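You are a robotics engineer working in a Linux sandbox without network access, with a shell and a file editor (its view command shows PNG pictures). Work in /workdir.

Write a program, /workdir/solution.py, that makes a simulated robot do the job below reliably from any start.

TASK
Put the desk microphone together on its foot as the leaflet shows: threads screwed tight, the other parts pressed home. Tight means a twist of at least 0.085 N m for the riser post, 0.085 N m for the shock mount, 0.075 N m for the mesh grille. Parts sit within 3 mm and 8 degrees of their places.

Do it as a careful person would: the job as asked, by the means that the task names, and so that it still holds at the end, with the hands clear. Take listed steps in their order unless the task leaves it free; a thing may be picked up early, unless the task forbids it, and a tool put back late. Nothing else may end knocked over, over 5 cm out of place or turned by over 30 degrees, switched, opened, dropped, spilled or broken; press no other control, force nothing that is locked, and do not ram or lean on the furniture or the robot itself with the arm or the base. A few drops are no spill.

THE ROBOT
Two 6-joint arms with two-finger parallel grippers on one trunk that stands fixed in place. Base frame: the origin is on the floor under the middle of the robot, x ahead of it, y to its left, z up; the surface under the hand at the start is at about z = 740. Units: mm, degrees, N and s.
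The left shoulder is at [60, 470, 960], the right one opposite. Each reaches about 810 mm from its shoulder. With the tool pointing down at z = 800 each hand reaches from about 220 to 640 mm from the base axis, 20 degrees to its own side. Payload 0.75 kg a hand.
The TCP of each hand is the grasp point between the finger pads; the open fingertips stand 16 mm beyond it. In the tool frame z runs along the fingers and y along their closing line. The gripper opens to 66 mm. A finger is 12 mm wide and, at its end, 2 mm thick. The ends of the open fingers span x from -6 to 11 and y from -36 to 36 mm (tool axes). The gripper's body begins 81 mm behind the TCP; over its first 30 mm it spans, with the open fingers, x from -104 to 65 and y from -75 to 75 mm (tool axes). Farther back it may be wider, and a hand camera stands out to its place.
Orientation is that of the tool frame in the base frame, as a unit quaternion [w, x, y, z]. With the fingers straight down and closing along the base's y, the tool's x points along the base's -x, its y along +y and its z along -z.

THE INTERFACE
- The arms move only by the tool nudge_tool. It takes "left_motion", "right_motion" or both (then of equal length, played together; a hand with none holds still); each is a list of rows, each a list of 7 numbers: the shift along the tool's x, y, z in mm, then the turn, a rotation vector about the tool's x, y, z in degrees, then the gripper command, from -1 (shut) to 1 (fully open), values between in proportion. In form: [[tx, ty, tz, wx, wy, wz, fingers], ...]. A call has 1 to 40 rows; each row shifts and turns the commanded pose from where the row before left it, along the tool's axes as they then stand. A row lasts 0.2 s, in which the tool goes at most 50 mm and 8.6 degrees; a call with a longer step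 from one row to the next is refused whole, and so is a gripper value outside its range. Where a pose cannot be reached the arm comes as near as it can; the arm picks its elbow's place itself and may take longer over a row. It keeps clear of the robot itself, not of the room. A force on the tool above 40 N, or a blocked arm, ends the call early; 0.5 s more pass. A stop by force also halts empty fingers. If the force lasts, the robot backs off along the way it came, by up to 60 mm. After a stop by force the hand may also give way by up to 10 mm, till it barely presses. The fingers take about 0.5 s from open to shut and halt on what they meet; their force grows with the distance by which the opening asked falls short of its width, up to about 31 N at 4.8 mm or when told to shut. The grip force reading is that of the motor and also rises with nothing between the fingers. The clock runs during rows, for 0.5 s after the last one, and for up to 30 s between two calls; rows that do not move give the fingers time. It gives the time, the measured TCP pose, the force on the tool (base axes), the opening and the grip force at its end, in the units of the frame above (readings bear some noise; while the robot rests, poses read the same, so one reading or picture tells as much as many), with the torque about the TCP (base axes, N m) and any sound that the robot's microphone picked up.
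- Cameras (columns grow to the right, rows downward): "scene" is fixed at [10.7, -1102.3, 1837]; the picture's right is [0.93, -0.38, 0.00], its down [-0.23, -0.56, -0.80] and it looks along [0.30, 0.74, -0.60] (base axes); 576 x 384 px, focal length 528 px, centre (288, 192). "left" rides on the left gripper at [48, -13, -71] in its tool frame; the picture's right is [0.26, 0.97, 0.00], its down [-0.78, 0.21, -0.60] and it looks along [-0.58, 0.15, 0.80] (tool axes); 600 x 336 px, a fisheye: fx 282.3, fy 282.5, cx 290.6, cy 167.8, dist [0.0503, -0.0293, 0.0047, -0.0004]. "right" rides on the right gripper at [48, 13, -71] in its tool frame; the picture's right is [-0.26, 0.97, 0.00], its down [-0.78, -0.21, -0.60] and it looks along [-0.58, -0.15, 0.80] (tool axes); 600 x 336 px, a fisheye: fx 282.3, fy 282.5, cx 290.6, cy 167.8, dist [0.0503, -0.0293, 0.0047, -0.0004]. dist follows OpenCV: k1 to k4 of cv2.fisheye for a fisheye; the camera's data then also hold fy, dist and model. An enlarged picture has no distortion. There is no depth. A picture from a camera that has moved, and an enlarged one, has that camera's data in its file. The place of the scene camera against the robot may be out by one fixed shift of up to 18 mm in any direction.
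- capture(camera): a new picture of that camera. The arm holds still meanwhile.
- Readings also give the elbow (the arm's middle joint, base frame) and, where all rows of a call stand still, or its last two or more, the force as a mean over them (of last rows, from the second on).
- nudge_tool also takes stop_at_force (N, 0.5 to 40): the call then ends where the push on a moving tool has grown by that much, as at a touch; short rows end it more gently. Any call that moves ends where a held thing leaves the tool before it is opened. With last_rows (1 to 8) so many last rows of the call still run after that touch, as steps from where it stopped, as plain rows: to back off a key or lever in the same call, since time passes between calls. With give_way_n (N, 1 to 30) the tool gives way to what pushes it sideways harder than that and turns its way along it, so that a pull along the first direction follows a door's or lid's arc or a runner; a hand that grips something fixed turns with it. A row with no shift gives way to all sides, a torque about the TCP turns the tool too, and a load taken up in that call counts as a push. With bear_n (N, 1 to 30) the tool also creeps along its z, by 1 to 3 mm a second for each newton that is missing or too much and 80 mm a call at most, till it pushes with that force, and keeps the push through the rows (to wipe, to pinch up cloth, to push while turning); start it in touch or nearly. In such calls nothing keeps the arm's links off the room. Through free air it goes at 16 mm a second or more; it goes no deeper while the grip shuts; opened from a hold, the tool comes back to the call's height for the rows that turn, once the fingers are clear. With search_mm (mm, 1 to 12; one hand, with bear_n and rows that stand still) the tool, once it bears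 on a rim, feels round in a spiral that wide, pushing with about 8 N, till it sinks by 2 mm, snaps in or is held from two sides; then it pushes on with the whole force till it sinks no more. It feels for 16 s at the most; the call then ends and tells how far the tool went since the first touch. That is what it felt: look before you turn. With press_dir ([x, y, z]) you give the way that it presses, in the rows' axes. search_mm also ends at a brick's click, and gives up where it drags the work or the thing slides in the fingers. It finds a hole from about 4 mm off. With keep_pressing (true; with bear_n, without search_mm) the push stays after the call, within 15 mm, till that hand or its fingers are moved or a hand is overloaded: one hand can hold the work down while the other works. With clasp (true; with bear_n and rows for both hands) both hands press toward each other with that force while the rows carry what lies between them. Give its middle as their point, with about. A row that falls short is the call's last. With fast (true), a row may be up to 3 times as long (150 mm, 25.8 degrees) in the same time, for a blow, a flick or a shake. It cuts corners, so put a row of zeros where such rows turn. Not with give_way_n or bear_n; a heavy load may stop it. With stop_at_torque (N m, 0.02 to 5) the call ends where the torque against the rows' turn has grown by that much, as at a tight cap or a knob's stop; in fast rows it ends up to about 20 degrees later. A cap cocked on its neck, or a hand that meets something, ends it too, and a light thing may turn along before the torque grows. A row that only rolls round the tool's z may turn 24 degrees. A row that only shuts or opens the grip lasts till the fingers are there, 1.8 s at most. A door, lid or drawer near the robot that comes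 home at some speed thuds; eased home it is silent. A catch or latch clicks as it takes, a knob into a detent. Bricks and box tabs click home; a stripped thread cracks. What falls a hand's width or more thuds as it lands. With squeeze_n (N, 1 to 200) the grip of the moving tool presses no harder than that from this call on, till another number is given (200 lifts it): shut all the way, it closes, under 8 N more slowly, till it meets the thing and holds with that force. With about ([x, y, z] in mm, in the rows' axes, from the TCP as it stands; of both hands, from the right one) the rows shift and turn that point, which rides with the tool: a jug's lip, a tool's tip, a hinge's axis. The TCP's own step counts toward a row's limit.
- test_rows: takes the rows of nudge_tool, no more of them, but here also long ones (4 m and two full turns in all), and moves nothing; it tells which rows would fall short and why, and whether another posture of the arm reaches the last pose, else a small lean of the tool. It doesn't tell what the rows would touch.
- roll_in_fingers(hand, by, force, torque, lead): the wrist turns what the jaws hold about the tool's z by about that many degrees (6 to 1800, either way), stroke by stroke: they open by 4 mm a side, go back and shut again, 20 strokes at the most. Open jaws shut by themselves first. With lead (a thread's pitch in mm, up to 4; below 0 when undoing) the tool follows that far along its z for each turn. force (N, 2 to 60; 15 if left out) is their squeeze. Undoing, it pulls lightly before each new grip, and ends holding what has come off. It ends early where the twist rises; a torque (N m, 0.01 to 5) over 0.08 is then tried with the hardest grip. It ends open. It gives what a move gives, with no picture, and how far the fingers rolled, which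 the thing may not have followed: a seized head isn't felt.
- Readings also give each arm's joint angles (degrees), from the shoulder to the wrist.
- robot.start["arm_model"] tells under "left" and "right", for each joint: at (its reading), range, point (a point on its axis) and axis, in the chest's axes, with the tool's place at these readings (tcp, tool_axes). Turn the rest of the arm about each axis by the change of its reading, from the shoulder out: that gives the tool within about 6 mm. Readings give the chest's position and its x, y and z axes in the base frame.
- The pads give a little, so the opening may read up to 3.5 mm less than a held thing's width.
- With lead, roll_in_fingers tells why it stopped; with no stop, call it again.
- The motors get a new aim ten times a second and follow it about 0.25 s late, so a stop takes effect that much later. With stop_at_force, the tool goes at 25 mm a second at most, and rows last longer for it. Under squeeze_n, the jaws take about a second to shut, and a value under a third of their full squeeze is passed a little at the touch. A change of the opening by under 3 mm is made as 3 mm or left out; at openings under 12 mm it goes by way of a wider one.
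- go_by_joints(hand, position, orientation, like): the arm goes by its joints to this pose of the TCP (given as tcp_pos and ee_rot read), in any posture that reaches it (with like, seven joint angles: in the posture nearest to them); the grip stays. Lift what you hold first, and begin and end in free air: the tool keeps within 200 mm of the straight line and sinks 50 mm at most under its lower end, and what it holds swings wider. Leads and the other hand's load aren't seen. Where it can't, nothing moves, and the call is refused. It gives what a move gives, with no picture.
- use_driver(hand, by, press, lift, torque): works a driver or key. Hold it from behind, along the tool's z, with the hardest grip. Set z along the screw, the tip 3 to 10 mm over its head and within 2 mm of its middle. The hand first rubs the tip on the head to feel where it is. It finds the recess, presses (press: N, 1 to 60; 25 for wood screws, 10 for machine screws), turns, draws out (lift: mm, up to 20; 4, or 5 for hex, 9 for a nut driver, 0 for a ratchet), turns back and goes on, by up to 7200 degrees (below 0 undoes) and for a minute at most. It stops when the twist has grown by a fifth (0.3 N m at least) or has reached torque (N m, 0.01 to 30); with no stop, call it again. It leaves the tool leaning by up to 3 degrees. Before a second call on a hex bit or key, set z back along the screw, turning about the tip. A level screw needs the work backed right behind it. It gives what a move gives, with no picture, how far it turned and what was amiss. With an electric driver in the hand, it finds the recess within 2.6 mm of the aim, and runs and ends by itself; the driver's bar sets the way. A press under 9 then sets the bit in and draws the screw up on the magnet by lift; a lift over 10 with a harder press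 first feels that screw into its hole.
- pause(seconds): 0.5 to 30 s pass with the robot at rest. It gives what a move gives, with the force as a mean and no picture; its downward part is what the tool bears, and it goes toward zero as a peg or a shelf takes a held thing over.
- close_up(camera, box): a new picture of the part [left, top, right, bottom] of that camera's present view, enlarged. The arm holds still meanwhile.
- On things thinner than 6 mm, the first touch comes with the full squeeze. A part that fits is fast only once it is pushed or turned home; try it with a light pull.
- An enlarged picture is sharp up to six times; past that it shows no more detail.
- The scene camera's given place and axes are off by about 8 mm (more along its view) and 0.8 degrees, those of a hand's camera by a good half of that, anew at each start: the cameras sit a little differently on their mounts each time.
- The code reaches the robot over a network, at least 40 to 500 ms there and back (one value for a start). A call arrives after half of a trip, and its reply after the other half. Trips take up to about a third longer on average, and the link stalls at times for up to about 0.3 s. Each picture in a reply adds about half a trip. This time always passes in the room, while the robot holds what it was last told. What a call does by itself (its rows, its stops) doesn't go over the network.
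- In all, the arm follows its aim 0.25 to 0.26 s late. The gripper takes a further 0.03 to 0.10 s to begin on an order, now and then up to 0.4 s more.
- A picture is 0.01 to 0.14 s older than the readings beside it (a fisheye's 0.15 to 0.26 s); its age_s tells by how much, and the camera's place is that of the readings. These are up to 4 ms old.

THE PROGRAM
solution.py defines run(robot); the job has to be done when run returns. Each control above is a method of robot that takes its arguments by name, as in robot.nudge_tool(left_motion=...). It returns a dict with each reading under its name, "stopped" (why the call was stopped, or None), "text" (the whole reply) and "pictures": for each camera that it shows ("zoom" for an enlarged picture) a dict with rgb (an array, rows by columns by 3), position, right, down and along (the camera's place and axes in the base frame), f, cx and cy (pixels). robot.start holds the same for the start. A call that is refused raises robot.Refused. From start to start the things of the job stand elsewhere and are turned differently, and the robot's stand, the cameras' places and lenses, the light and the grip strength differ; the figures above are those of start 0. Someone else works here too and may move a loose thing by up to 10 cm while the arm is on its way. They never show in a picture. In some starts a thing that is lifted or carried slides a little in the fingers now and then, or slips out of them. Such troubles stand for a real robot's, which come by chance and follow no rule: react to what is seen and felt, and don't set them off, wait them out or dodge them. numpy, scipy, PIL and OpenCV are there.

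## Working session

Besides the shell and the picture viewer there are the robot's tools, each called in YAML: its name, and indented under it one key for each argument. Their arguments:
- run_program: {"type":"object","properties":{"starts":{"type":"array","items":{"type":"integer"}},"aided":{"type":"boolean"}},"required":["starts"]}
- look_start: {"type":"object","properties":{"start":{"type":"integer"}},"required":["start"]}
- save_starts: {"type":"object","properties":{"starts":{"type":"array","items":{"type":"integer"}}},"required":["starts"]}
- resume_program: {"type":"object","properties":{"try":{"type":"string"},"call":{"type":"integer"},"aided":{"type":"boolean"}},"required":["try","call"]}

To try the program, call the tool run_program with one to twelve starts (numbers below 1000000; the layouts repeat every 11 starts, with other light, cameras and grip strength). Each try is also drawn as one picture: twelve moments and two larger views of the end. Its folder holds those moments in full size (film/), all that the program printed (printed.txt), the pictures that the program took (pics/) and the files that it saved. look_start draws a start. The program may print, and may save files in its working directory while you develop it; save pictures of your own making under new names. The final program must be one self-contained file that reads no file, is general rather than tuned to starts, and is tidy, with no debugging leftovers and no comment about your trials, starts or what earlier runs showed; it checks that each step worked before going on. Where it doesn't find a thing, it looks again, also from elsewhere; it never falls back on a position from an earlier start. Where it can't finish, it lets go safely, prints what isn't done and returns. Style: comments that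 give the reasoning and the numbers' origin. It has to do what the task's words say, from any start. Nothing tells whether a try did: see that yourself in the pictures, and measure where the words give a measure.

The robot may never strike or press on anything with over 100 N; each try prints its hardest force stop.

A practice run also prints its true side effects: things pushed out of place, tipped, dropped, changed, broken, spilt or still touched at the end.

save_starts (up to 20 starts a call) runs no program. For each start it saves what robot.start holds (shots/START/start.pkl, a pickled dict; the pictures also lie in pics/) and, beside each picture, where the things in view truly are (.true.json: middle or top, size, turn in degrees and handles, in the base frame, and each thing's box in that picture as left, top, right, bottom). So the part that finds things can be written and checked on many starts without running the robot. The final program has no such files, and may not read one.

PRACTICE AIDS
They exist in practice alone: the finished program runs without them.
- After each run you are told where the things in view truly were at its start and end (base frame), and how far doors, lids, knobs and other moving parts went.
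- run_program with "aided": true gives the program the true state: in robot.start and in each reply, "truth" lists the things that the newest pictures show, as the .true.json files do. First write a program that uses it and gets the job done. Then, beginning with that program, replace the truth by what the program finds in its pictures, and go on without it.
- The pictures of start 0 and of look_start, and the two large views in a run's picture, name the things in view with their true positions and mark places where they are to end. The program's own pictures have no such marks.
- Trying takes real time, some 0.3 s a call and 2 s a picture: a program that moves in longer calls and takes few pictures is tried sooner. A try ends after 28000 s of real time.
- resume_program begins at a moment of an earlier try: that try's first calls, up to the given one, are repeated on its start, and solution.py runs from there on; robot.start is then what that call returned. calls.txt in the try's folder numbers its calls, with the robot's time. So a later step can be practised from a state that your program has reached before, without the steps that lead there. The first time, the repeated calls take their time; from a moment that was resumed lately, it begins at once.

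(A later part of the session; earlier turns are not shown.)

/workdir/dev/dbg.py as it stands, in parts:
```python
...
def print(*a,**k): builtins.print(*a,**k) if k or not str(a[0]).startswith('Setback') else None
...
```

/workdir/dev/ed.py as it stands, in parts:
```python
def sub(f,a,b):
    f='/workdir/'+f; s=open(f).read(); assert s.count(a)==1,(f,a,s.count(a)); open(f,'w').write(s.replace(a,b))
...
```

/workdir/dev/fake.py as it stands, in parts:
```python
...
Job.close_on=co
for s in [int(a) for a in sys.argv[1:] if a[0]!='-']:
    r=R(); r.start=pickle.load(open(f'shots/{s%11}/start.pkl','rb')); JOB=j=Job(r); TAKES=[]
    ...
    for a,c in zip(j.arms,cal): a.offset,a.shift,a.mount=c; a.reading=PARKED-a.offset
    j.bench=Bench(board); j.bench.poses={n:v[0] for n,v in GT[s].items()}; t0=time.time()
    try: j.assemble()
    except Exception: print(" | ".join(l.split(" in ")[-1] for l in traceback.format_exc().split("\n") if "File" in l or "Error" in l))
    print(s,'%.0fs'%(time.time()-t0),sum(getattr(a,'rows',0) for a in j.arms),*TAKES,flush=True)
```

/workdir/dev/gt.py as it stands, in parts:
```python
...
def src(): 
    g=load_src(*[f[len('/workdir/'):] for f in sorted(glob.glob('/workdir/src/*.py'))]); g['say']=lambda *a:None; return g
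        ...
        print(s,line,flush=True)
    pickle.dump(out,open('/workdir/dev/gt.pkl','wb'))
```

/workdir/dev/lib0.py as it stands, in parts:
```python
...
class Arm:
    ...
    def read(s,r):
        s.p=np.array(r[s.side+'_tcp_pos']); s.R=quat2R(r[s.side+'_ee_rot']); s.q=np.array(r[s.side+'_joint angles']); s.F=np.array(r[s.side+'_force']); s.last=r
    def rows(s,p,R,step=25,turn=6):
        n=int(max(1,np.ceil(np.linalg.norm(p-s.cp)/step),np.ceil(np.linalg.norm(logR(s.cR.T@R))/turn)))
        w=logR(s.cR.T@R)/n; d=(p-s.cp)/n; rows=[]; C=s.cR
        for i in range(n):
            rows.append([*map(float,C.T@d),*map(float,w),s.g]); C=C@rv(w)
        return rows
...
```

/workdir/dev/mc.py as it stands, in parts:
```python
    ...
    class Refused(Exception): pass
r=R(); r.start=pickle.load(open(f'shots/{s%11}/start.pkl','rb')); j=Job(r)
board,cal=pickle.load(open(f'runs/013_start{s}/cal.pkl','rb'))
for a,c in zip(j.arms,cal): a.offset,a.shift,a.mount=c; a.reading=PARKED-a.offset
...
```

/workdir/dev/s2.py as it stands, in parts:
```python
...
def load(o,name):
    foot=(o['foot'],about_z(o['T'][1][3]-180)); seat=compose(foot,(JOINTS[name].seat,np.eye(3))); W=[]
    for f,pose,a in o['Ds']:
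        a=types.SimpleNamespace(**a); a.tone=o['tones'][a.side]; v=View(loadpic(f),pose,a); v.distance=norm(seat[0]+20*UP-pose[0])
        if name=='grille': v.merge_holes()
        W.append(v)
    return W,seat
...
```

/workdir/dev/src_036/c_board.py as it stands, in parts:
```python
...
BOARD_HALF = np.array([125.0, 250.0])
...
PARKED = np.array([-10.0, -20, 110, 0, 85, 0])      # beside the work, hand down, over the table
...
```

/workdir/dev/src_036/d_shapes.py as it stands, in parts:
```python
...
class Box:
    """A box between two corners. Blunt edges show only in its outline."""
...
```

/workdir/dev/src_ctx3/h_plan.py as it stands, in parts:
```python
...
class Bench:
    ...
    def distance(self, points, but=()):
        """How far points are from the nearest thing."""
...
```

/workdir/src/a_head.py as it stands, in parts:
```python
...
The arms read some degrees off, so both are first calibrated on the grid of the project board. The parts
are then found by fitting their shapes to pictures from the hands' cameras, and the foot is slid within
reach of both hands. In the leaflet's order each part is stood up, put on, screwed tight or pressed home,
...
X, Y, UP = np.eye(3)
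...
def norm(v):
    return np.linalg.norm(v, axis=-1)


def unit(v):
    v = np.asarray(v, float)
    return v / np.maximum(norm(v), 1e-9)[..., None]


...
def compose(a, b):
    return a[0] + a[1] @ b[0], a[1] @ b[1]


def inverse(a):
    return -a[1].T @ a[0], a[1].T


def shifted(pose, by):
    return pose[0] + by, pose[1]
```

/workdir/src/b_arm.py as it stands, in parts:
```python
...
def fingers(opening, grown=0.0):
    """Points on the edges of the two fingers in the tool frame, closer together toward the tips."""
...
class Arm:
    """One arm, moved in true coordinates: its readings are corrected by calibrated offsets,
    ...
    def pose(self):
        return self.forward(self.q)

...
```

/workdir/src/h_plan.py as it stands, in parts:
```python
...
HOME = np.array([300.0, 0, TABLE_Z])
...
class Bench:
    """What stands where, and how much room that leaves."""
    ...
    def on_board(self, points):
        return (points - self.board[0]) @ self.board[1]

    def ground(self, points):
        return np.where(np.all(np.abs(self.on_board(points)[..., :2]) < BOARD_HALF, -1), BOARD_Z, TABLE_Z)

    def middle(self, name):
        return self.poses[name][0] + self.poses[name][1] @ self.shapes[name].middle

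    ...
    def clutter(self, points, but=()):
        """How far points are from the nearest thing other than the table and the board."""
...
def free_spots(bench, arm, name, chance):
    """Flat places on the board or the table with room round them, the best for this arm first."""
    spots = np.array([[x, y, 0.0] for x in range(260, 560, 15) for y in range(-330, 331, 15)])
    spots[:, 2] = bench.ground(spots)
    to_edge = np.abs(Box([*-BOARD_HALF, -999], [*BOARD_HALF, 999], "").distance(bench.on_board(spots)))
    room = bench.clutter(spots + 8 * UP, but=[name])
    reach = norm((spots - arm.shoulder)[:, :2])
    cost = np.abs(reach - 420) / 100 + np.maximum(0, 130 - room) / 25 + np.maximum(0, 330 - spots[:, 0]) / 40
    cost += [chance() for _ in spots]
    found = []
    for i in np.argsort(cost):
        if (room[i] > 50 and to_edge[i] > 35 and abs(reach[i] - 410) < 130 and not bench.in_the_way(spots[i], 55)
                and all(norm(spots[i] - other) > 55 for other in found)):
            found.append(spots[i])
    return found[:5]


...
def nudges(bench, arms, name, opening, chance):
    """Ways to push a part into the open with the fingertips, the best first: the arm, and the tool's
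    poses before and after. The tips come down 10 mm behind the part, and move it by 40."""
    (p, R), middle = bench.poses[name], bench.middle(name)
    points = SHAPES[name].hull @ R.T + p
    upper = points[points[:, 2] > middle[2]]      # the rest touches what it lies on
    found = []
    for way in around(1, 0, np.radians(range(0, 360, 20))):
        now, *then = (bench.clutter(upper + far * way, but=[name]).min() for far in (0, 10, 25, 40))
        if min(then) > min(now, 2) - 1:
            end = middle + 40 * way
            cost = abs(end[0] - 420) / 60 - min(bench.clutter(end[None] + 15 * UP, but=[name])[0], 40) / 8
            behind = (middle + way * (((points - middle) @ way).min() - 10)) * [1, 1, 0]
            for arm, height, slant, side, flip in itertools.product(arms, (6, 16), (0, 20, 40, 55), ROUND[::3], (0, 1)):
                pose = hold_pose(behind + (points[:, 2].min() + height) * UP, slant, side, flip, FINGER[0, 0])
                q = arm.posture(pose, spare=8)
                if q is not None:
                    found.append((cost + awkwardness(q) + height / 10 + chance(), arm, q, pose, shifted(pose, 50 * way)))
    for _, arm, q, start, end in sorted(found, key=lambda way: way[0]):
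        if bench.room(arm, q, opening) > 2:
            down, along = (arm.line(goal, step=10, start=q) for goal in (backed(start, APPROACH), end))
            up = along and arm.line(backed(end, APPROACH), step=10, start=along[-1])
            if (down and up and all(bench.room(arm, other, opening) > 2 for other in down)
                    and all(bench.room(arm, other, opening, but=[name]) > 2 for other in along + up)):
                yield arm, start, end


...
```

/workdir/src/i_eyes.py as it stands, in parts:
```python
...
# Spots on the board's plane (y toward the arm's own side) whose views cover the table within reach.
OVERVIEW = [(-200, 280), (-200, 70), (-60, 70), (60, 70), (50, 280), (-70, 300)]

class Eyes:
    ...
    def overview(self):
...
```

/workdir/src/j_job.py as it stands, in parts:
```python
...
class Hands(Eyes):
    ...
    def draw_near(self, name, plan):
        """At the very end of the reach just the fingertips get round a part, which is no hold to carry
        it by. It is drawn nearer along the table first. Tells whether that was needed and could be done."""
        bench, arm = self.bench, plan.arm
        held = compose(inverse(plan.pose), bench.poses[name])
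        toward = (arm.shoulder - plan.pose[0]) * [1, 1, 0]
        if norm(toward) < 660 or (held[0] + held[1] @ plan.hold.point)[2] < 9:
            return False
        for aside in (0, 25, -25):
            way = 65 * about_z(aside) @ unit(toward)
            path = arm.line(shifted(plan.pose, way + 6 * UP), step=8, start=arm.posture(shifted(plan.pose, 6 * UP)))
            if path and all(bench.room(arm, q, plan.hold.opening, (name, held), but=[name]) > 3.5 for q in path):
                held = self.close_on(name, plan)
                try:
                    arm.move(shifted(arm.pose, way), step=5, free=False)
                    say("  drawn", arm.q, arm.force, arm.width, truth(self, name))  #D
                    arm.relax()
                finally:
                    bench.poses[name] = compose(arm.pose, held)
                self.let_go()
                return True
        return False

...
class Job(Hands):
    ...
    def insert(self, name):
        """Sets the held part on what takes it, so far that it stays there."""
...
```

View /tmp/a.png

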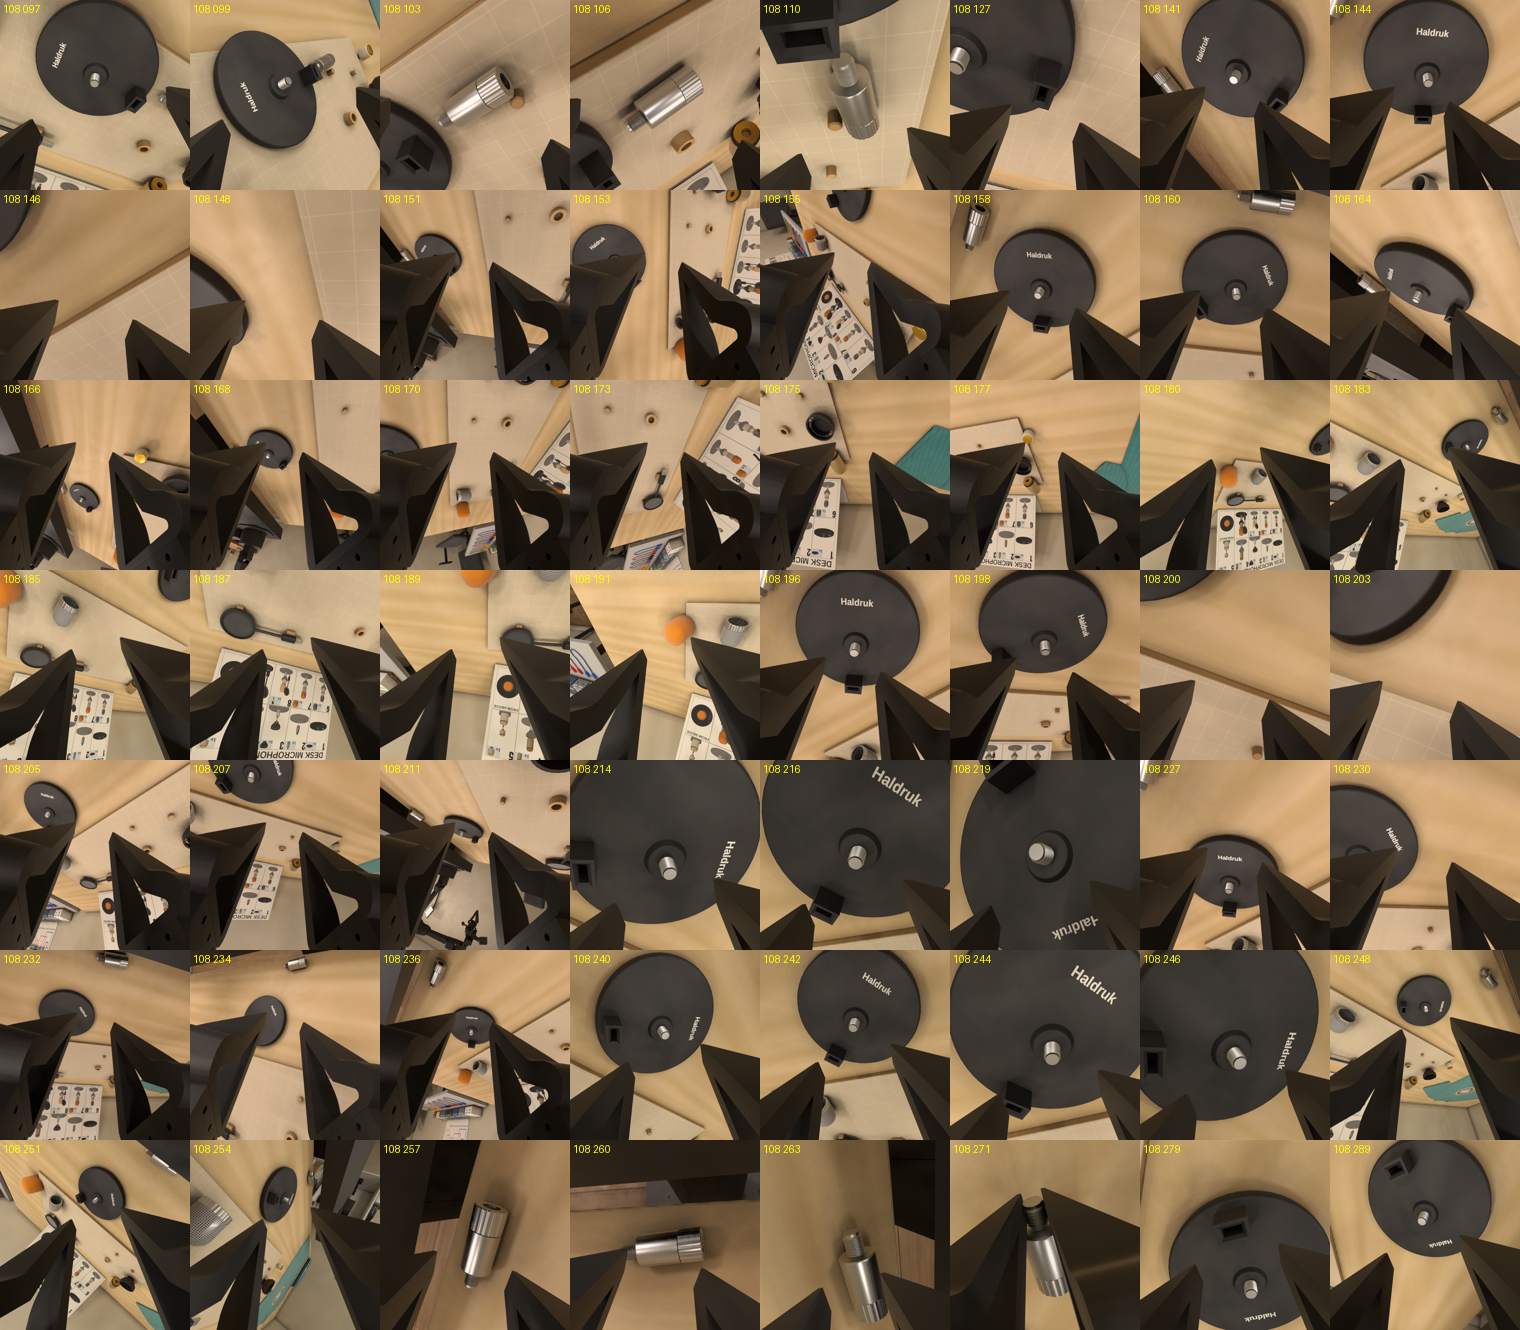

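View /tmp/b.png

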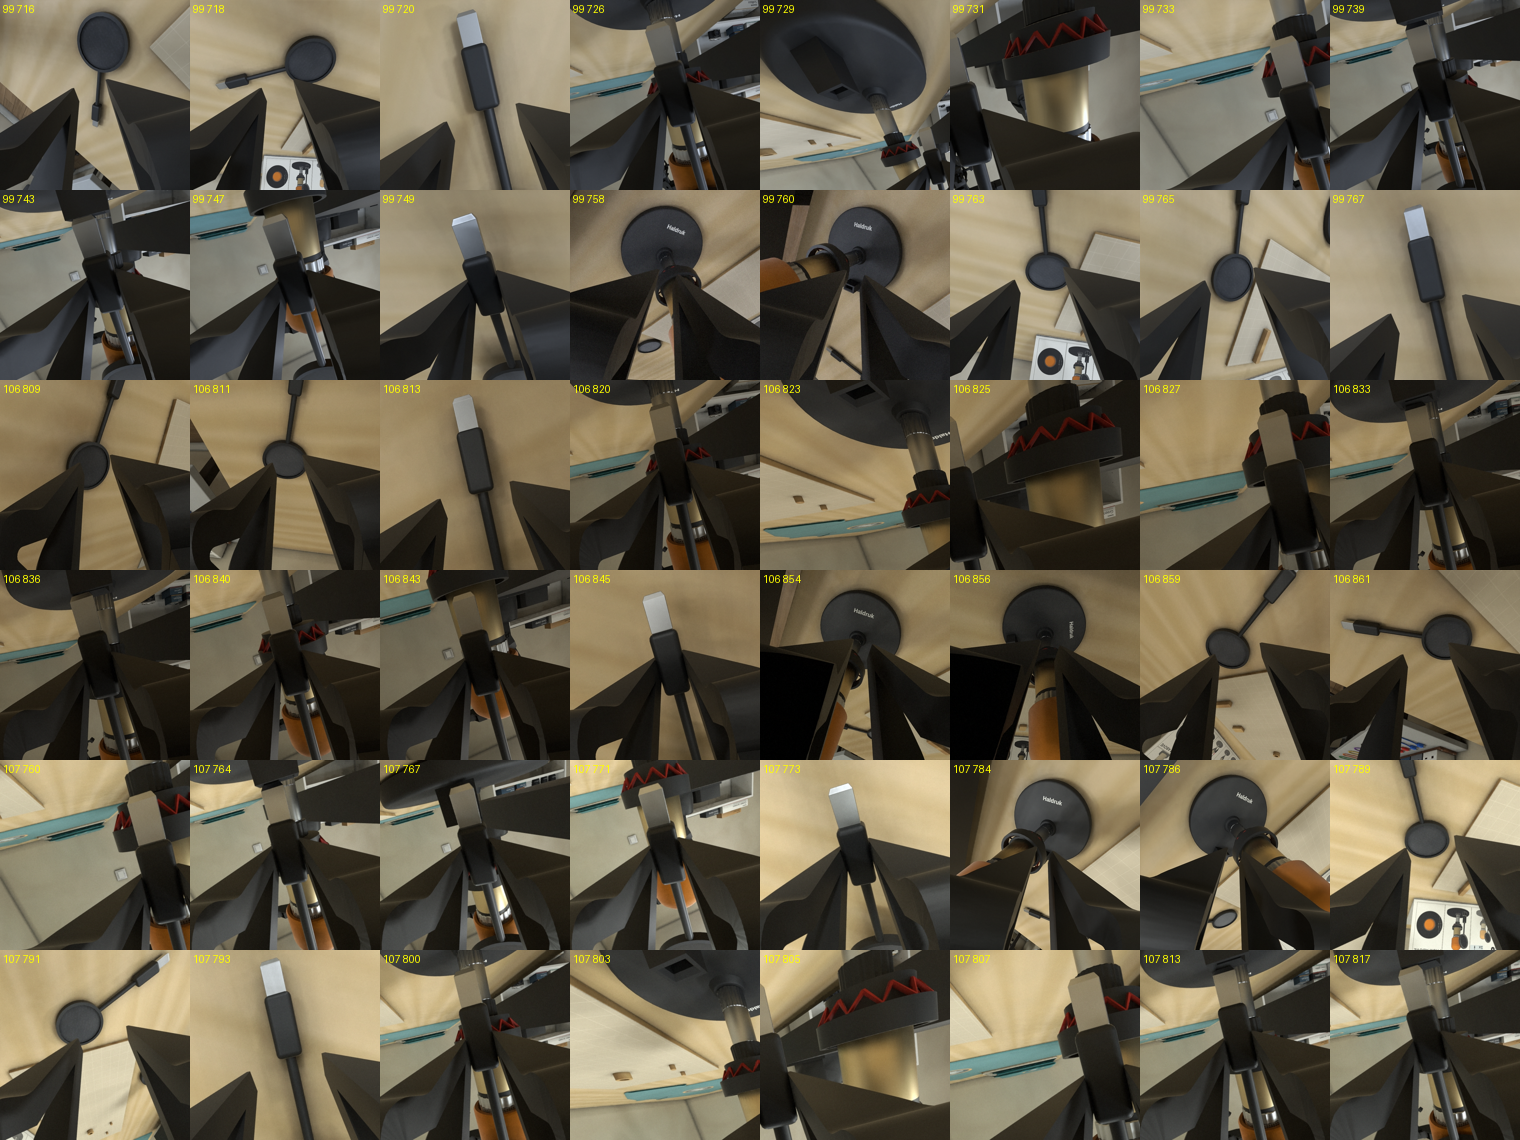

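```bash
cd /workdir; for f in runs/0{36,37,45}_start*/dbg.txt; do echo "== ${f:5:11}"; awk '/hover_filter/{p=1} p' $f | grep -a "down\|sunk?\|searched\|TROUBLE\|snap" | cut -c1-105 | head -6; done 2>/dev/null | head -130
```

```text
== 036_start56
 770 177   down [ 0.19  1.79 17.19] F [-6.3 -9.5 13.7] Tz 0.20 w 14.8 <320 -40 870 y-154 t2> <297 4 756 y
 771 178   sunk? [ 2.21  3.33 16.78] F [-6.3 -9.5 13.7] Tz 0.20 w 14.8 <320 -40 870 y-154 t2> <297 4 756 
 773 178   searched [-2.77  3.12 10.22] F [ 0.1  0.7 -1.6] Tz 0.00 w 14.8 <310 -32 864 y-154 t8> <297 4 7
 774 179   sunk? [ 2.92 -4.38 12.57] F [ 0.1  0.7 -1.6] Tz 0.00 w 14.8 <310 -32 864 y-154 t8> <297 4 756 
 799 182   press 24 -0.3 [ 2.71 -0.73  0.61] F [ -6.73 -10.34  27.62] Tz 0.24 w 14.9 <320 -40 853 y-152 t
== 036_start57
 826 174   down [-0.    1.87 16.22] F [-10.  -10.5  13.9] Tz 0.25 w 14.8 <329 -31 870 y-148 t1> <301 7 75
 827 175   sunk? [ 0.38  4.02 16.84] F [-10.  -10.5  13.9] Tz 0.25 w 14.8 <329 -31 870 y-148 t1> <301 7 7
 829 175   searched [-8.54 10.16 -2.46] F [-0.5 -0.3 -1.3] Tz -0.04 w 14.8 <321 -23 851 y-148 t0> <301 7 
 830 176   sunk? [-7.66 11.75 -1.79] F [-0.5 -0.3 -1.3] Tz -0.04 w 14.8 <321 -23 851 y-148 t0> <301 7 756
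 844 180   down [ 1.39  1.13 15.52] F [ -6.7 -10.9  11.9] Tz 0.23 w 14.8 <330 -31 869 y-149 t0> <301 8 75
 845 181   sunk? [ 1.87  3.08 16.09] F [ -6.7 -10.9  11.9] Tz 0.23 w 14.8 <330 -31 869 y-149 t0> <301 8 7
== 036_start58
 694 151   down [-1.58 -0.2   9.68] F [-6.6 -4.9  3.9] Tz -0.00 w 14.9 <310 -32 862 y-160 t1> <295 16 756
 695 152   sunk? [-0.67  2.03  8.79] F [-6.6 -4.9  3.9] Tz -0.00 w 14.9 <310 -32 862 y-160 t1> <295 16 75
 700 152   press 19 0.3 [0.   0.   8.79] F [ -8.77 -10.3   24.25] Tz 0.30 w 14.9 <312 -32 853 y-160 t0> <
== 036_start59
 666 149   down [ 0.32  0.35 15.4 ] F [-9.2 -8.1 12.6] Tz 0.19 w 15.0 <337 -44 868 y-150 t1> <310 -1 756 
 667 150   sunk? [ 1.2   2.82 14.8 ] F [-9.2 -8.1 12.6] Tz 0.19 w 15.0 <337 -44 868 y-150 t1> <310 -1 756
 669 150   searched [-1.29  0.5   2.14] F [-0.2 -1.5  2.1] Tz -0.04 w 15.0 <338 -48 855 y-151 t2> <311 -1
 670 151   sunk? [-1.08  4.28  1.92] F [-0.2 -1.5  2.1] Tz -0.04 w 15.0 <338 -48 855 y-151 t2> <311 -1 75
 674 151   press 19 0.0 [0.   0.   1.92] F [-3.75 -5.34 23.51] Tz 0.28 w 15.0 <337 -45 853 y-150 t0> <311
== 036_start60
 720 168   down [-0.33  1.47 14.62] F [-5.9 -8.8 11.9] Tz 0.15 w 14.9 <316 -28 868 y-157 t1> <297 16 756 
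 721 169   sunk? [-0.47  1.25 14.31] F [-5.9 -8.8 11.9] Tz 0.15 w 14.9 <316 -28 868 y-157 t1> <297 16 756
 723 169   searched [1.3  1.53 1.78] F [-0.3 -1.1  1.2] Tz -0.03 w 14.9 <317 -29 855 y-158 t1> <297 16 75
 724 170   sunk? [1.15 0.8  1.45] F [-0.3 -1.1  1.2] Tz -0.03 w 14.9 <317 -29 855 y-158 t1> <297 16 756 y
 728 170   press 19 -0.1 [0.   0.   1.45] F [ 0.38 -3.86 22.38] Tz 0.12 w 14.9 <317 -30 853 y-158 t0> <29
== 036_start61
 651 140   down [-0.46  0.67 12.7 ] F [ -7.1 -12.1  11.6] Tz 0.13 w 14.7 <306 -47 866 y-172 t4> <298 10 7
 652 141   sunk? [ 0.94  1.32 12.31] F [ -7.1 -12.1  11.6] Tz 0.13 w 14.7 <306 -47 865 y-172 t4> <298 10 
 657 141   press 19 -0.5 [ 0.    0.   12.31] F [-2.4  -0.38 21.25] Tz 0.18 w 14.7 <306 -40 853 y-172 t0> 
== 036_start62
 921 219   down [ 0.2  -0.05 14.28] F [ -7. -12.  14.] Tz 0.18 w 14.8 <327 -38 869 y-148 t0> <302 4 756 y
 922 220   sunk? [-1.36  0.26 15.68] F [ -7. -12.  14.] Tz 0.18 w 14.8 <327 -38 869 y-148 t0> <302 4 756 
 924 220   searched [ 3.62 -0.94  0.14] F [-0.2  1.3 -1.5] Tz 0.05 w 14.8 <329 -40 855 y-149 t1> <302 4 7
 925 221   sunk? [ 1.07 -0.03  1.42] F [-0.2  1.3 -1.5] Tz 0.05 w 14.8 <329 -40 855 y-149 t1> <302 4 756 
 930 221   press 24 -1.2 [0.   0.   1.42] F [ 2.25 -1.21 24.65] Tz 0.25 w 14.9 <330 -39 853 y-149 t0> <30
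== 036_start63
 731 157   down [ 1.65 -0.2  14.51] F [-8.4 -9.6 11.2] Tz 0.16 w 14.8 <328 -35 869 y-148 t1> <298 6 756 y
 732 158   sunk? [ 1.33  1.78 15.45] F [-8.4 -9.6 11.2] Tz 0.16 w 14.8 <328 -35 869 y-148 t1> <298 6 756 
 734 158   searched [ 0.96 -1.81  0.76] F [ 0.4  0.5 -0.9] Tz 0.05 w 14.8 <328 -40 855 y-148 t3> <299 6 7
 735 159   sunk? [ 0.5  -0.08  1.84] F [ 0.4  0.5 -0.9] Tz 0.05 w 14.8 <328 -40 855 y-148 t3> <299 6 756 
 739 159   press 19 -0.9 [0.   0.   1.84] F [-5.96 -9.98 23.8 ] Tz 0.32 w 14.8 <327 -36 853 y-148 t0> <29
== 036_start64
 701 158   down [ 1.89  1.63 17.01] F [ -7.7 -11.1  15.2] Tz 0.27 w 14.8 <332 -35 867 y-146 t2> <305 3 75
 702 159   sunk? [ 0.47  2.43 13.03] F [ -7.7 -11.1  15.2] Tz 0.27 w 14.8 <332 -35 866 y-146 t2> <305 3 7
 704 159   searched [ 1.86  1.11 -0.07] F [-0.1  0.5 -1.2] Tz 0.01 w 14.8 <333 -38 855 y-146 t1> <305 3 7
 705 160   sunk? [0.17 1.47 1.3 ] F [-0.1  0.5 -1.2] Tz 0.01 w 14.8 <333 -38 855 y-146 t1> <305 3 756 y35
 709 160   press 19 -1.8 [0.  0.  1.3] F [ 0.32 -4.36 22.54] Tz 0.25 w 14.8 <334 -39 853 y-145 t0> <305 3
== 036_start65
 722 157   down [-2.07  0.26 15.63] F [ -6.6 -10.3  13.2] Tz 0.09 w 14.9 <305 -29 869 y-158 t0> <289 17 7
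 723 158   sunk? [-2.46 -0.22 15.61] F [ -6.6 -10.3  13.2] Tz 0.09 w 14.9 <305 -29 869 y-159 t0> <289 17 
 725 158   searched [0.77 0.02 1.31] F [-0.7 -0.7 -0.7] Tz 0.03 w 14.9 <308 -31 854 y-159 t0> <289 17 756
 726 159   sunk? [0.31 0.27 1.38] F [-0.7 -0.7 -0.7] Tz 0.03 w 14.9 <308 -31 854 y-159 t0> <289 17 756 y2
 730 159   press 19 0.1 [0.   0.   1.38] F [ 0.29 -0.66 21.02] Tz 0.15 w 14.9 <308 -31 853 y-159 t0> <289
== 036_start66
 701 152   down [ 0.46 -1.56 12.15] F [-6.5 -7.9  7.2] Tz 0.15 w 15.0 <320 -39 866 y-149 t0> <295 5 756 y
 702 153   sunk? [-1.1  -0.67 12.38] F [-6.5 -7.9  7.2] Tz 0.15 w 15.0 <320 -39 866 y-149 t0> <295 5 756 
 709 153   press 29 -0.3 [ 0.    0.   12.38] F [-4.12 -4.41 28.24] Tz 0.17 w 15.0 <320 -40 853 y-148 t0> 
== 036_start67
 732 160   down [ 1.4  -0.33 10.46] F [-5.1 -4.9  4.6] Tz -0.05 w 14.9 <325 -35 864 y-145 t0> <297 8 756 
 733 161   sunk? [-0.26  0.26 10.47] F [-5.1 -4.9  4.6] Tz -0.05 w 14.9 <325 -35 864 y-145 t0> <297 8 756
 739 161   press 24 -0.4 [ 0.    0.   10.47] F [ 2.43  3.37 23.21] Tz 0.15 w 14.9 <325 -35 853 y-145 t0> 
== 037_start68
== 037_start69
 959 225   down [ 0.1   0.17 14.6 ] F [-7.7 -9.5 13. ] Tz 0.19 w 14.8 <328 -45 869 y-157 t0> <310 0 756 y
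 960 226   sunk? [-1.36  0.19 15.45] F [-7.7 -9.5 13. ] Tz 0.19 w 14.8 <328 -45 869 y-157 t0> <310 0 756 
 962 226   searched [2.37 0.4  0.44] F [-1.4 -1.9 -1.7] Tz 0.05 w 14.8 <330 -46 854 y-157 t0> <310 0 756 
 963 227   sunk? [0.18 0.24 1.37] F [-1.4 -1.9 -1.7] Tz 0.05 w 14.8 <330 -46 854 y-157 t0> <310 0 756 y24
 968 227   press 24 -0.9 [0.   0.   1.37] F [-2.52 -6.31 26.34] Tz 0.26 w 14.8 <330 -46 853 y-157 t0> <31
== 037_start70
1055 262   down [ 0.98  0.14 12.94] F [ -7.1 -10.   10. ] Tz 0.16 w 14.8 <337 -32 866 y-149 t2> <311 8 75
1056 263   sunk? [-0.57  1.74 12.54] F [ -7.1 -10.   10. ] Tz 0.16 w 14.8 <337 -32 866 y-149 t2> <311 8 7
1061 263   press 19 -0.2 [ 0.    0.   12.54] F [-1.9  -5.32 23.22] Tz 0.17 w 14.8 <339 -35 853 y-149 t0> 
== 037_start71
== 037_start72
== 037_start73
== 037_start74
== 037_start75
 798 188   down [ 1.11  0.24 14.15] F [-10.5 -12.   12.1] Tz 0.22 w 14.8 <330 -47 867 y-137 t1> <295 -12 
 799 189   sunk? [ 0.98  3.06 13.58] F [-10.5 -12.   12.1] Tz 0.22 w 14.8 <331 -47 867 y-137 t1> <295 -12
 801 189   searched [0.23 1.81 1.51] F [ 0.6  0.3 -1. ] Tz 0.06 w 14.8 <332 -48 854 y-137 t0> <295 -12 75
 802 190   sunk? [1.32 2.31 1.42] F [ 0.6  0.3 -1. ] Tz 0.06 w 14.8 <332 -48 854 y-137 t0> <295 -12 756 y
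 806 190   press 19 0.3 [0.   0.   1.42] F [ 1.94 -3.07 23.5 ] Tz 0.24 w 14.8 <332 -47 853 y-137 t0> <295
== 037_start76
 945 223   down [ 0.33 -0.11 14.34] F [ -8.4 -11.1  12.2] Tz 0.21 w 14.8 <338 -42 867 y-151 t1> <312 2 75
 946 224   sunk? [-0.01  3.08 13.5 ] F [ -8.4 -11.1  12.2] Tz 0.21 w 14.8 <338 -42 867 y-151 t1> <312 2 7
 948 224   searched [-1.33  3.59  2.62] F [0.5 0.1 0.1] Tz 0.02 w 15.0 <338 -45 855 y-152 t2> <312 2 756 
 949 225   sunk? [-0.19  2.88  2.39] F [0.5 0.1 0.1] Tz 0.02 w 15.0 <338 -45 855 y-152 t2> <312 2 756 y29
 953 225   press 19 0.8 [0.   0.   2.39] F [-6.59 -7.64 23.58] Tz 0.33 w 15.0 <337 -43 853 y-151 t0> <312
== 037_start77
== 037_start78
 974 230   down [ 0.81  0.7  10.46] F [-9.3  0.6  5.7] Tz 0.04 w 14.9 <325 53 856 y-47 t1> <288 20 756 y1
 975 231   sunk? [1.7  1.47 3.68] F [-9.3  0.6  5.7] Tz 0.04 w 14.9 <325 53 856 y-47 t1> <288 20 756 y133
 980 231   press 24 1.6 [0.   0.   3.68] F [-11.34   2.19  26.27] Tz -0.03 w 14.9 <327 54 853 y-47 t1> <2
== 037_start79
 961 212   down [ 1.71  2.21 15.68] F [-1.8 -8.3 10.5] Tz 0.15 w 14.9 <326 -35 868 y-154 t1> <303 7 756 y
 962 213   sunk? [ 1.09  0.98 14.98] F [-1.8 -8.3 10.5] Tz 0.15 w 14.9 <326 -35 868 y-154 t1> <303 7 756 
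 964 213   searched [0.99 0.68 1.94] F [-1.6 -2.4  0.8] Tz 0.01 w 14.9 <324 -36 855 y-155 t2> <303 7 756 
 965 214   sunk? [ 0.45 -0.8   0.79] F [-1.6 -2.4  0.8] Tz 0.01 w 14.9 <324 -36 855 y-155 t2> <303 7 756 
 969 214   press 19 -1.0 [0.   0.   0.79] F [-3.01 -7.31 23.42] Tz 0.14 w 14.9 <324 -36 853 y-155 t1> <30
== 045_start80
 848 196   down [-1.68  1.87 15.89] F [-7.8 -9.5 15.2] Tz 0.16 w 15.0  
 849 197   sunk? [-3.28  3.15 16.84] F [-7.8 -9.5 15.2] Tz 0.16 w 15.0  
 851 197   searched [0.05 2.33 2.76] F [ 0.  -1.7 -0.3] Tz 0.03 w 14.8  
 852 198   sunk? [ 1.19 -4.55  4.56] F [ 0.  -1.7 -0.3] Tz 0.03 w 14.8  
 857 198   press 24 -0.8 [0.   0.   4.56] F [ -3.28 -10.87  27.52] Tz 0.23 w 15.0   heard: snap
== 045_start83
 657 151   down [ 2.05 -0.48 15.16] F [-11.8 -14.1  13.8] Tz 0.25 w 14.8  
 658 152   sunk? [-0.07  1.84 15.71] F [-11.8 -14.1  13.8] Tz 0.25 w 14.8  
 660 152   searched [-1.22  0.86  0.33] F [-0.9 -0.1 -0.7] Tz 0.05 w 14.8  
 661 153   sunk? [-1.19 -1.64  2.22] F [-0.9 -0.1 -0.7] Tz 0.05 w 14.8  
 665 153   press 19 -0.8 [0.   0.   2.22] F [ 0.13 -6.77 23.13] Tz 0.33 w 14.8   heard: snap
== 045_start89
 743 157   down [ 0.61  1.66 14.59] F [ -7.4 -11.8  13.9] Tz 0.24 w 14.8  
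 744 158   sunk? [-0.6   0.34 15.69] F [ -7.4 -11.8  13.9] Tz 0.24 w 14.8  
 746 158   searched [ 4.33 -2.11  0.66] F [ 1.5  0.1 -1.8] Tz 0.01 w 14.8  
 747 159   sunk? [1.73 1.97 1.89] F [ 1.5  0.1 -1.8] Tz 0.01 w 14.8  
 751 159   press 19 -1.4 [0.   0.   1.89] F [-1.84 -9.32 24.38] Tz 0.24 w 14.8   heard: snap
== 045_start90
 780 171   down [ 0.82  3.13 19.63] F [-11.  -11.5  19.1] Tz 0.32 w 15.1  
 781 172   sunk? [ 1.75  2.41 16.83] F [-11.  -11.5  19.1] Tz 0.32 w 15.1  
 783 172   searched [-1.55 -2.59  2.92] F [-0.3  0.5 -1. ] Tz -0.01 w 14.9  
 784 173   sunk? [0.23 0.66 1.37] F [-0.3  0.5 -1. ] Tz -0.01 w 14.9  
 787 173   press 14 0.4 [0.   0.   1.37] F [ -8.   -13.59  22.32] Tz 0.33 w 14.9   heard: snap
```

```bash
cd /workdir; python3 - <<'E'
exec(open('/workdir/dev/ed.py').read())
h='src/h_plan.py'; j='src/j_job.py'
sub(h,'''    def middle(self, name):
''','''    def to_edge(self, points):
        return np.abs(Box([*-BOARD_HALF, -999], [*BOARD_HALF, 999], "").distance(self.on_board(points)))

    def stays_level(self, name, way):
        """Whether a part that is moved along the ground keeps off the board's edge, from which it would roll away."""
        middle = self.middle(name)
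        return self.ground(middle + way) == self.ground(middle) and self.to_edge(middle + way) > 25

    def middle(self, name):
''')
sub(h,'''    to_edge = np.abs(Box([*-BOARD_HALF, -999], [*BOARD_HALF, 999], "").distance(bench.on_board(spots)))
    room = bench.clutter(spots + 8 * UP, but=[name])
''','''    room, to_edge = bench.clutter(spots + 8 * UP, but=[name]), bench.to_edge(spots)
''')
sub(h,'''            behind = (middle''','''            cost -= 3 * bench.stays_level(name, 40 * way)
            behind = (middle''')
sub(j,'''            if path and all(bench.room(arm, q, plan.hold.opening, (name, held), but=[name]) > 3.5 for q in path):
''','''            clear = path and all(bench.room(arm, q, plan.hold.opening, (name, held), but=[name]) > 3.5 for q in path)
            if clear and bench.stays_level(name, way):
''')
s=open('dev/fake.py').read()
s=s.replace("for s in [int(a)","""_dn=Job.draw_near
def dn(s,n,p):
    b=s.bench; a=b.on_board(b.middle(n)); held=compose(inverse(p.pose),b.poses[n]); far=norm((p.arm.shoulder-p.pose[0])[:2]); deep=(held[0]+held[1]@p.hold.point)[2]
    r=_dn(s,n,p)
    if far>=660 and deep>=9: TAKES.append('[draw %s %s %s->%s]'%(n,r,a[:2].round(),b.on_board(b.middle(n))[:2].round()))
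    return r
Job.draw_near=dn
for s in [int(a)""").replace("; t0=time.time()\n    try","""; t0=time.time()
    if '-n' in sys.argv:
        rg=np.random.default_rng(); j.bench.poses={n:shifted(P,rg.normal(size=3)*[1.2,1.2,0.3]) for n,P in j.bench.poses.items()}
    try""")
open('dev/fake.py','w').write(s)
E
seq 11 21 | xargs -P 2 -n 1 python3 dev/fake.py; printf "20\n20\n20\n20\n20\n20\n" | xargs -P 2 -n 1 python3 dev/fake.py -n
```

```text
12 15s 2457 grilR0 footL1 riseL3 riseL2 riseL0 mounL0 bodyL1 bodyL0 capsR0 capsR0 grilR0 foamR0 filtR7 filtR1
11 15s 2438 footL1 riseR2 riseR0 mounL3 bodyL0 bodyL1 bodyL0 capsL0 [draw grille False [ -86. -130.]->[ -86. -130.]] grilR0 grilR1 grilR0 foamR0 filtR7 filtR0
14 11s 2485 grilR1 footL1 riseL2 riseL2 riseL0 mounL0 bodyL1 bodyL1 bodyL0 capsL0 grilR0 foamR0 foamR0 filtR6 filtR0
13 12s 2658 riseR2 footL0 riseR2 riseR0 mounL0 bodyL7 [draw body True [102.  19.]->[48. 54.]] bodyL3 bodyL1 bodyL0 capsL1 capsL0 grilR4 grilR0 foamR0 filtR7 filtR1
15 9s 2369 footR1 riseL3 riseL0 mounL0 bodyL2 bodyL1 bodyL0 capsL2 capsL0 grilR0 grilR0 foamR0 filtR4 filtR1
16 10s 2305 footL1 riseL5 riseL0 mounL0 bodyL1 bodyL1 bodyL0 capsL0 grilR0 grilR0 grilR0 foamR0 filtR6 filtR0
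17 8s 2197 footL1 riseR4 riseR0 mounL0 bodyL4 bodyL0 capsR0 grilR0 grilR0 foamR0 filtR4 filtR0
18 9s 2400 footL0 riseL4 riseL0 mounL0 bodyL2 bodyL1 bodyL0 capsL0 grilR1 grilR0 foamR0 foamR0 filtR7 filtR0
19 9s 2150 capsL0 footL0 riseL2 riseL0 mounL0 bodyL0 bodyL1 bodyL0 capsL0 grilR0 grilR0 foamR0 filtR6 filtR0
20 9s 2349 riseR6 footR1 riseR0 mounL0 bodyL1 bodyL0 capsL0 grilR2 grilR0 foamR0 filtR4 filtR1
21 8s 2312 footR0 riseL2 riseL0 mounL0 bodyL0 bodyL1 bodyL0 capsR2 capsR0 grilR1 grilR0 foamR0 filtR4 filtR0
20 7s 2266 footR1 [draw riser False [-82.  90.]->[-82.  90.]] riseR3 riseR0 mounL0 bodyL1 bodyL0 capsL0 grilR2 grilR0 foamR0 filtR4 filtR1
20 9s 2318 [draw riser False [-84.  90.]->[-84.  90.]] riseR3 footR1 riseR0 mounL0 bodyL1 bodyL0 capsL0 grilR2 grilR0 foamR0 filtR4 filtR1
20 7s 2321 [draw riser False [-86.  91.]->[-86.  91.]] riseR3 footR1 riseR0 mounL0 bodyL1 bodyL0 capsL0 grilR2 grilR0 foamR0 filtR4 filtR1
20 9s 2354 riseR6 footR1 riseR0 mounL0 bodyL1 bodyL0 capsL0 grilR2 grilR0 foamR0 filtR4 filtR1
20 8s 2327 [draw riser False [-85.  90.]->[-85.  90.]] riseR3 footR1 riseR0 mounL0 bodyL1 bodyL0 capsL0 grilR2 grilR0 foamR0 filtR4 filtR0
20 9s 2330 riseR6 footR1 riseR0 mounL0 bodyL1 bodyL0 capsL0 grilR2 grilR0 foamR0 filtR4 filtR1
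```

```bash
cd /workdir; cat > /tmp/cov.py <<'E'
import sys; sys.path.insert(0,'/workdir/dev')
from gt import *
G=src(); globals().update({k:v for k,v in G.items() if not k.startswith('__')}); GT=pickle.load(open('dev/gt.pkl','rb'))
class R:
    class Refused(Exception): pass
def follow(s,path,**k): s.reading=path[-1]-s.offset
Arm.follow=follow
xs=np.arange(185,720,25); ys=np.arange(-450,451,25)
S=np.array([[x,y,755.0] for x in xs for y in ys])
def look(j,name,at,radius):
    arm=j.arm; lens=j.robot.start['pictures'][arm.side]; p,Rc=compose(arm.pose,arm.mount)
    def px(r): r=np.atleast_2d(r); return [lens['cx'],lens['cy']]+lens['f']*np.arccos(unit(r)[:,2:])*unit(r[:,:2])
    ray=Rc.T@(at-p); half=np.clip(lens['f']*np.arctan(radius/norm(ray)),45,168); c=np.clip(px(ray)[0],half,[600-half,336-half])
    m=np.zeros((336,600),np.uint8)
    for f in fingers(arm.width,1.2):
        for piece in np.concatenate([f[:,:-1],f[:,1:]]).swapaxes(0,1):
            r=(piece-arm.mount[0])@arm.mount[1]; r=r[r[:,2]>8]
            if len(r): cv2.fillConvexPoly(m,cv2.convexHull(px(r).astype(np.int32)),1)
    m=cv2.dilate(m,np.ones((15,15)))
    u=px((S-p)@Rc); ok=(np.abs(u-c).max(1)<half-15)&(norm(S-p)<480); ui=np.clip(u,0,[599,335]).astype(int)
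    return (ok&(m[ui[:,1],ui[:,0]]==0)).astype(int)
Job.look=look
for ov in eval(sys.argv[1]):
  G['OVERVIEW']=ov; rows=[]
  for s,w in ((20,30),(13,30),(12,56)):
    r=R(); r.start=pickle.load(open(f'shots/{s%11}/start.pkl','rb')); j=Job(r)
    board,cal=pickle.load(open(f'runs/013_start{s}/cal.pkl','rb'))
    for a,c in zip(j.arms,cal): a.offset,a.shift,a.mount=c; a.reading=PARKED-a.offset; a.width=w
    j.bench=Bench(board); j.bench.poses={'foot':(HOME,np.eye(3))}
    V=j.overview(); C=np.sum(V,0).reshape(len(xs),len(ys)); rows.append([''.join('.123456789'[min(c,9)] for c in row) for row in C]); print(len(V),end=' ')
  print(ov)
  for x,l in zip(xs,zip(*rows)): print(x,*l,sep='  ')
E
python3 /tmp/cov.py "[OVERVIEW, OVERVIEW+[(-300,70),(-300,280)]]"
```

```text
12 12 12 [(-200, 280), (-200, 70), (-60, 70), (60, 70), (50, 280), (-70, 300)]
185  .................1...................  ....................1................  ....................1................
210  ...............1221.....1............  ...................1221..............  .............1.....1121..............
235  ..........1111122221...111...........  ............111....222211............  ............111....22221.............
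260  .......11111..2222211.111111.........  ...........111111.222222..111........  ..........1111111.122221..11.........
285  ...111111111.11121111211111111.......  .........111111112112211111111111111.  .........1111111.11112111.1111111....
310  1111111111.11111.1112221111111111....  .......11111111.111111111221111111111  .......111111...1111..111221111111111
335  1111111...11111....11111.11111111111.  ....11111111...1111....11222211111111  ....111111111..111111.111111111111111
360  1111111.111111111212111111.11111111..  ...11111111..111111211211111111111111  ...1111111111111111233311111112111111
385  111.111.111111223332211121111111111..  ...1111111112221112334221111111111111  ...1111111123321112444332211122111111
410  221112222222.2344433211122322211111..  ....1111.2223222123344432.12223222112  ....111122223333134444442222222111112
435  1111122232221144443211222322211122211  ...1222111223322122344432112222221111  ..11222222223333433344333322332222221
460  1111122223312223233211234322111122211  ...1222111122333212223322233332221111  ..11221122222224443332333342432222221
485  1111121123211222322221133221111112211  ..11221111.11343122112122223332121111  ..11221112221343332333333312332222221
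510  2..1121123111233433321144321111111211  ..112111111123552223222221113321211.1  ..11211112233355222354333122233222221
535  111222223432.244334421243331222222211  ..11211.12213455323331232122443232211  ..11111122334454323455553133334333332
560  1112223233333233354221333331222112211  ..11221112224443323333222123333332211  ..12212222335543323545553232333333332
585  1112223.22111123332211233332222111121  ..12211112223333221244421122332332211  ..12111222335432233336543442344333332
610  1122222.21111112222112222212222111111  ..12111112211111111233332222221222211  ..11111222223221233334454321133222222
635  1.11222.1111122322221111221222211111.  ..1111111222111..122333333221212221.1  ...1111222222222223334444422123222222
660  ..11222.111..123222221112222221.11111  ...1111..122121.1121134331222122221..  ...1111222222322123344444322233222222
685  ..11222.11...11233221..11222221..1111  ...111...12212..1111132321121122221..  ...11..222222411111443343222233222221
710  ...122221.....113311...11222221....11  ...11.....2211.1111.1211111.1132221..  ...1...22222122111234322322..33222221
16 16 16 [(-200, 280), (-200, 70), (-60, 70), (60, 70), (50, 280), (-70, 300), (-300, 70), (-300, 280)]
185  ....11.......111.2111111111111.......  .........111111..11121111111111111...  .........11111...1111.11111111111....
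210  ...111......11112221111.11111111.....  .......111111...111222111221111111111  .......11111.1..11121211111.111111111
235  ...111....1222222222111211.1111111...  ......11111.1111111222222111..1111111  ......1111112111111334321111..1111111
260  ...111122333224433322122211211111111.  ....1111111111222133223311222..111111  ....1111112222222124444322221.1111111
285  ...22222333323335322232222222211111..  ...1111112221222232244322222221222221  ...1111112222333233334333233232221111
310  11222222332333443332333223322222211..  ...1111222223321223333333332223221122  ...1111222223223443322333443333222222
335  1122222.1233333332222222232221122221.  ....222211222222322122222343332221112  ....222222223224444332333332332222221
360  1122221.122333333423232333121112222..  ...1222211111333322323322232232221111  ...1222212222333444455533323333222221
385  1221221.122213435443323342211111221..  ...1222111113443323444332222322211111  ...1222111234543333666554323333222211
410  232223222332.3454544313333422211221..  ....1221.2223344334444433.14434322112  ....122122334455345566663333433222212
435  1222233232321154444311343422211123211  ...1233111223434223344432114333321111  ..11232222234445534456544333443333321
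460  2222233223412223233211335422111123211  ...1232111122344312223322234443321111  ..11231122233335443443543342543333321
485  2222232123211222322221233221111113211  ..11231111.11343222112122223332121111  ..11221112222343332344333312333333321
510  2..1121123111233433321144321111111211  ..112111111123552223222221113321211.1  ..11211112233355222354333122233222221
535  111222223432.244334421243331222222211  ..11211.12213455323331232122443232211  ..11111122334454323455553133334333332
560  1112223233333233354221333331222112211  ..11221112224443323333222123333332211  ..12212222335543323545553232333333332
585  1112223.22111123332211233332222111121  ..12211112223333221244421122332332211  ..12111222335432233336543442344333332
610  1122222.21111112222112222212222111111  ..12111112211111111233332222221222211  ..11111222223221233334454321133222222
635  1.11222.1111122322221111221222211111.  ..1111111222111..122333333221212221.1  ...1111222222222223334444422123222222
660  ..11222.111..123222221112222221.11111  ...1111..122121.1121134331222122221..  ...1111222222322123344444322233222222
685  ..11222.11...11233221..11222221..1111  ...111...12212..1111132321121122221..  ...11..222222411111443343222233222221
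710  ...122221.....113311...11222221....11  ...11.....2211.1111.1211111.1132221..  ...1...22222122111234322322..33222221
```

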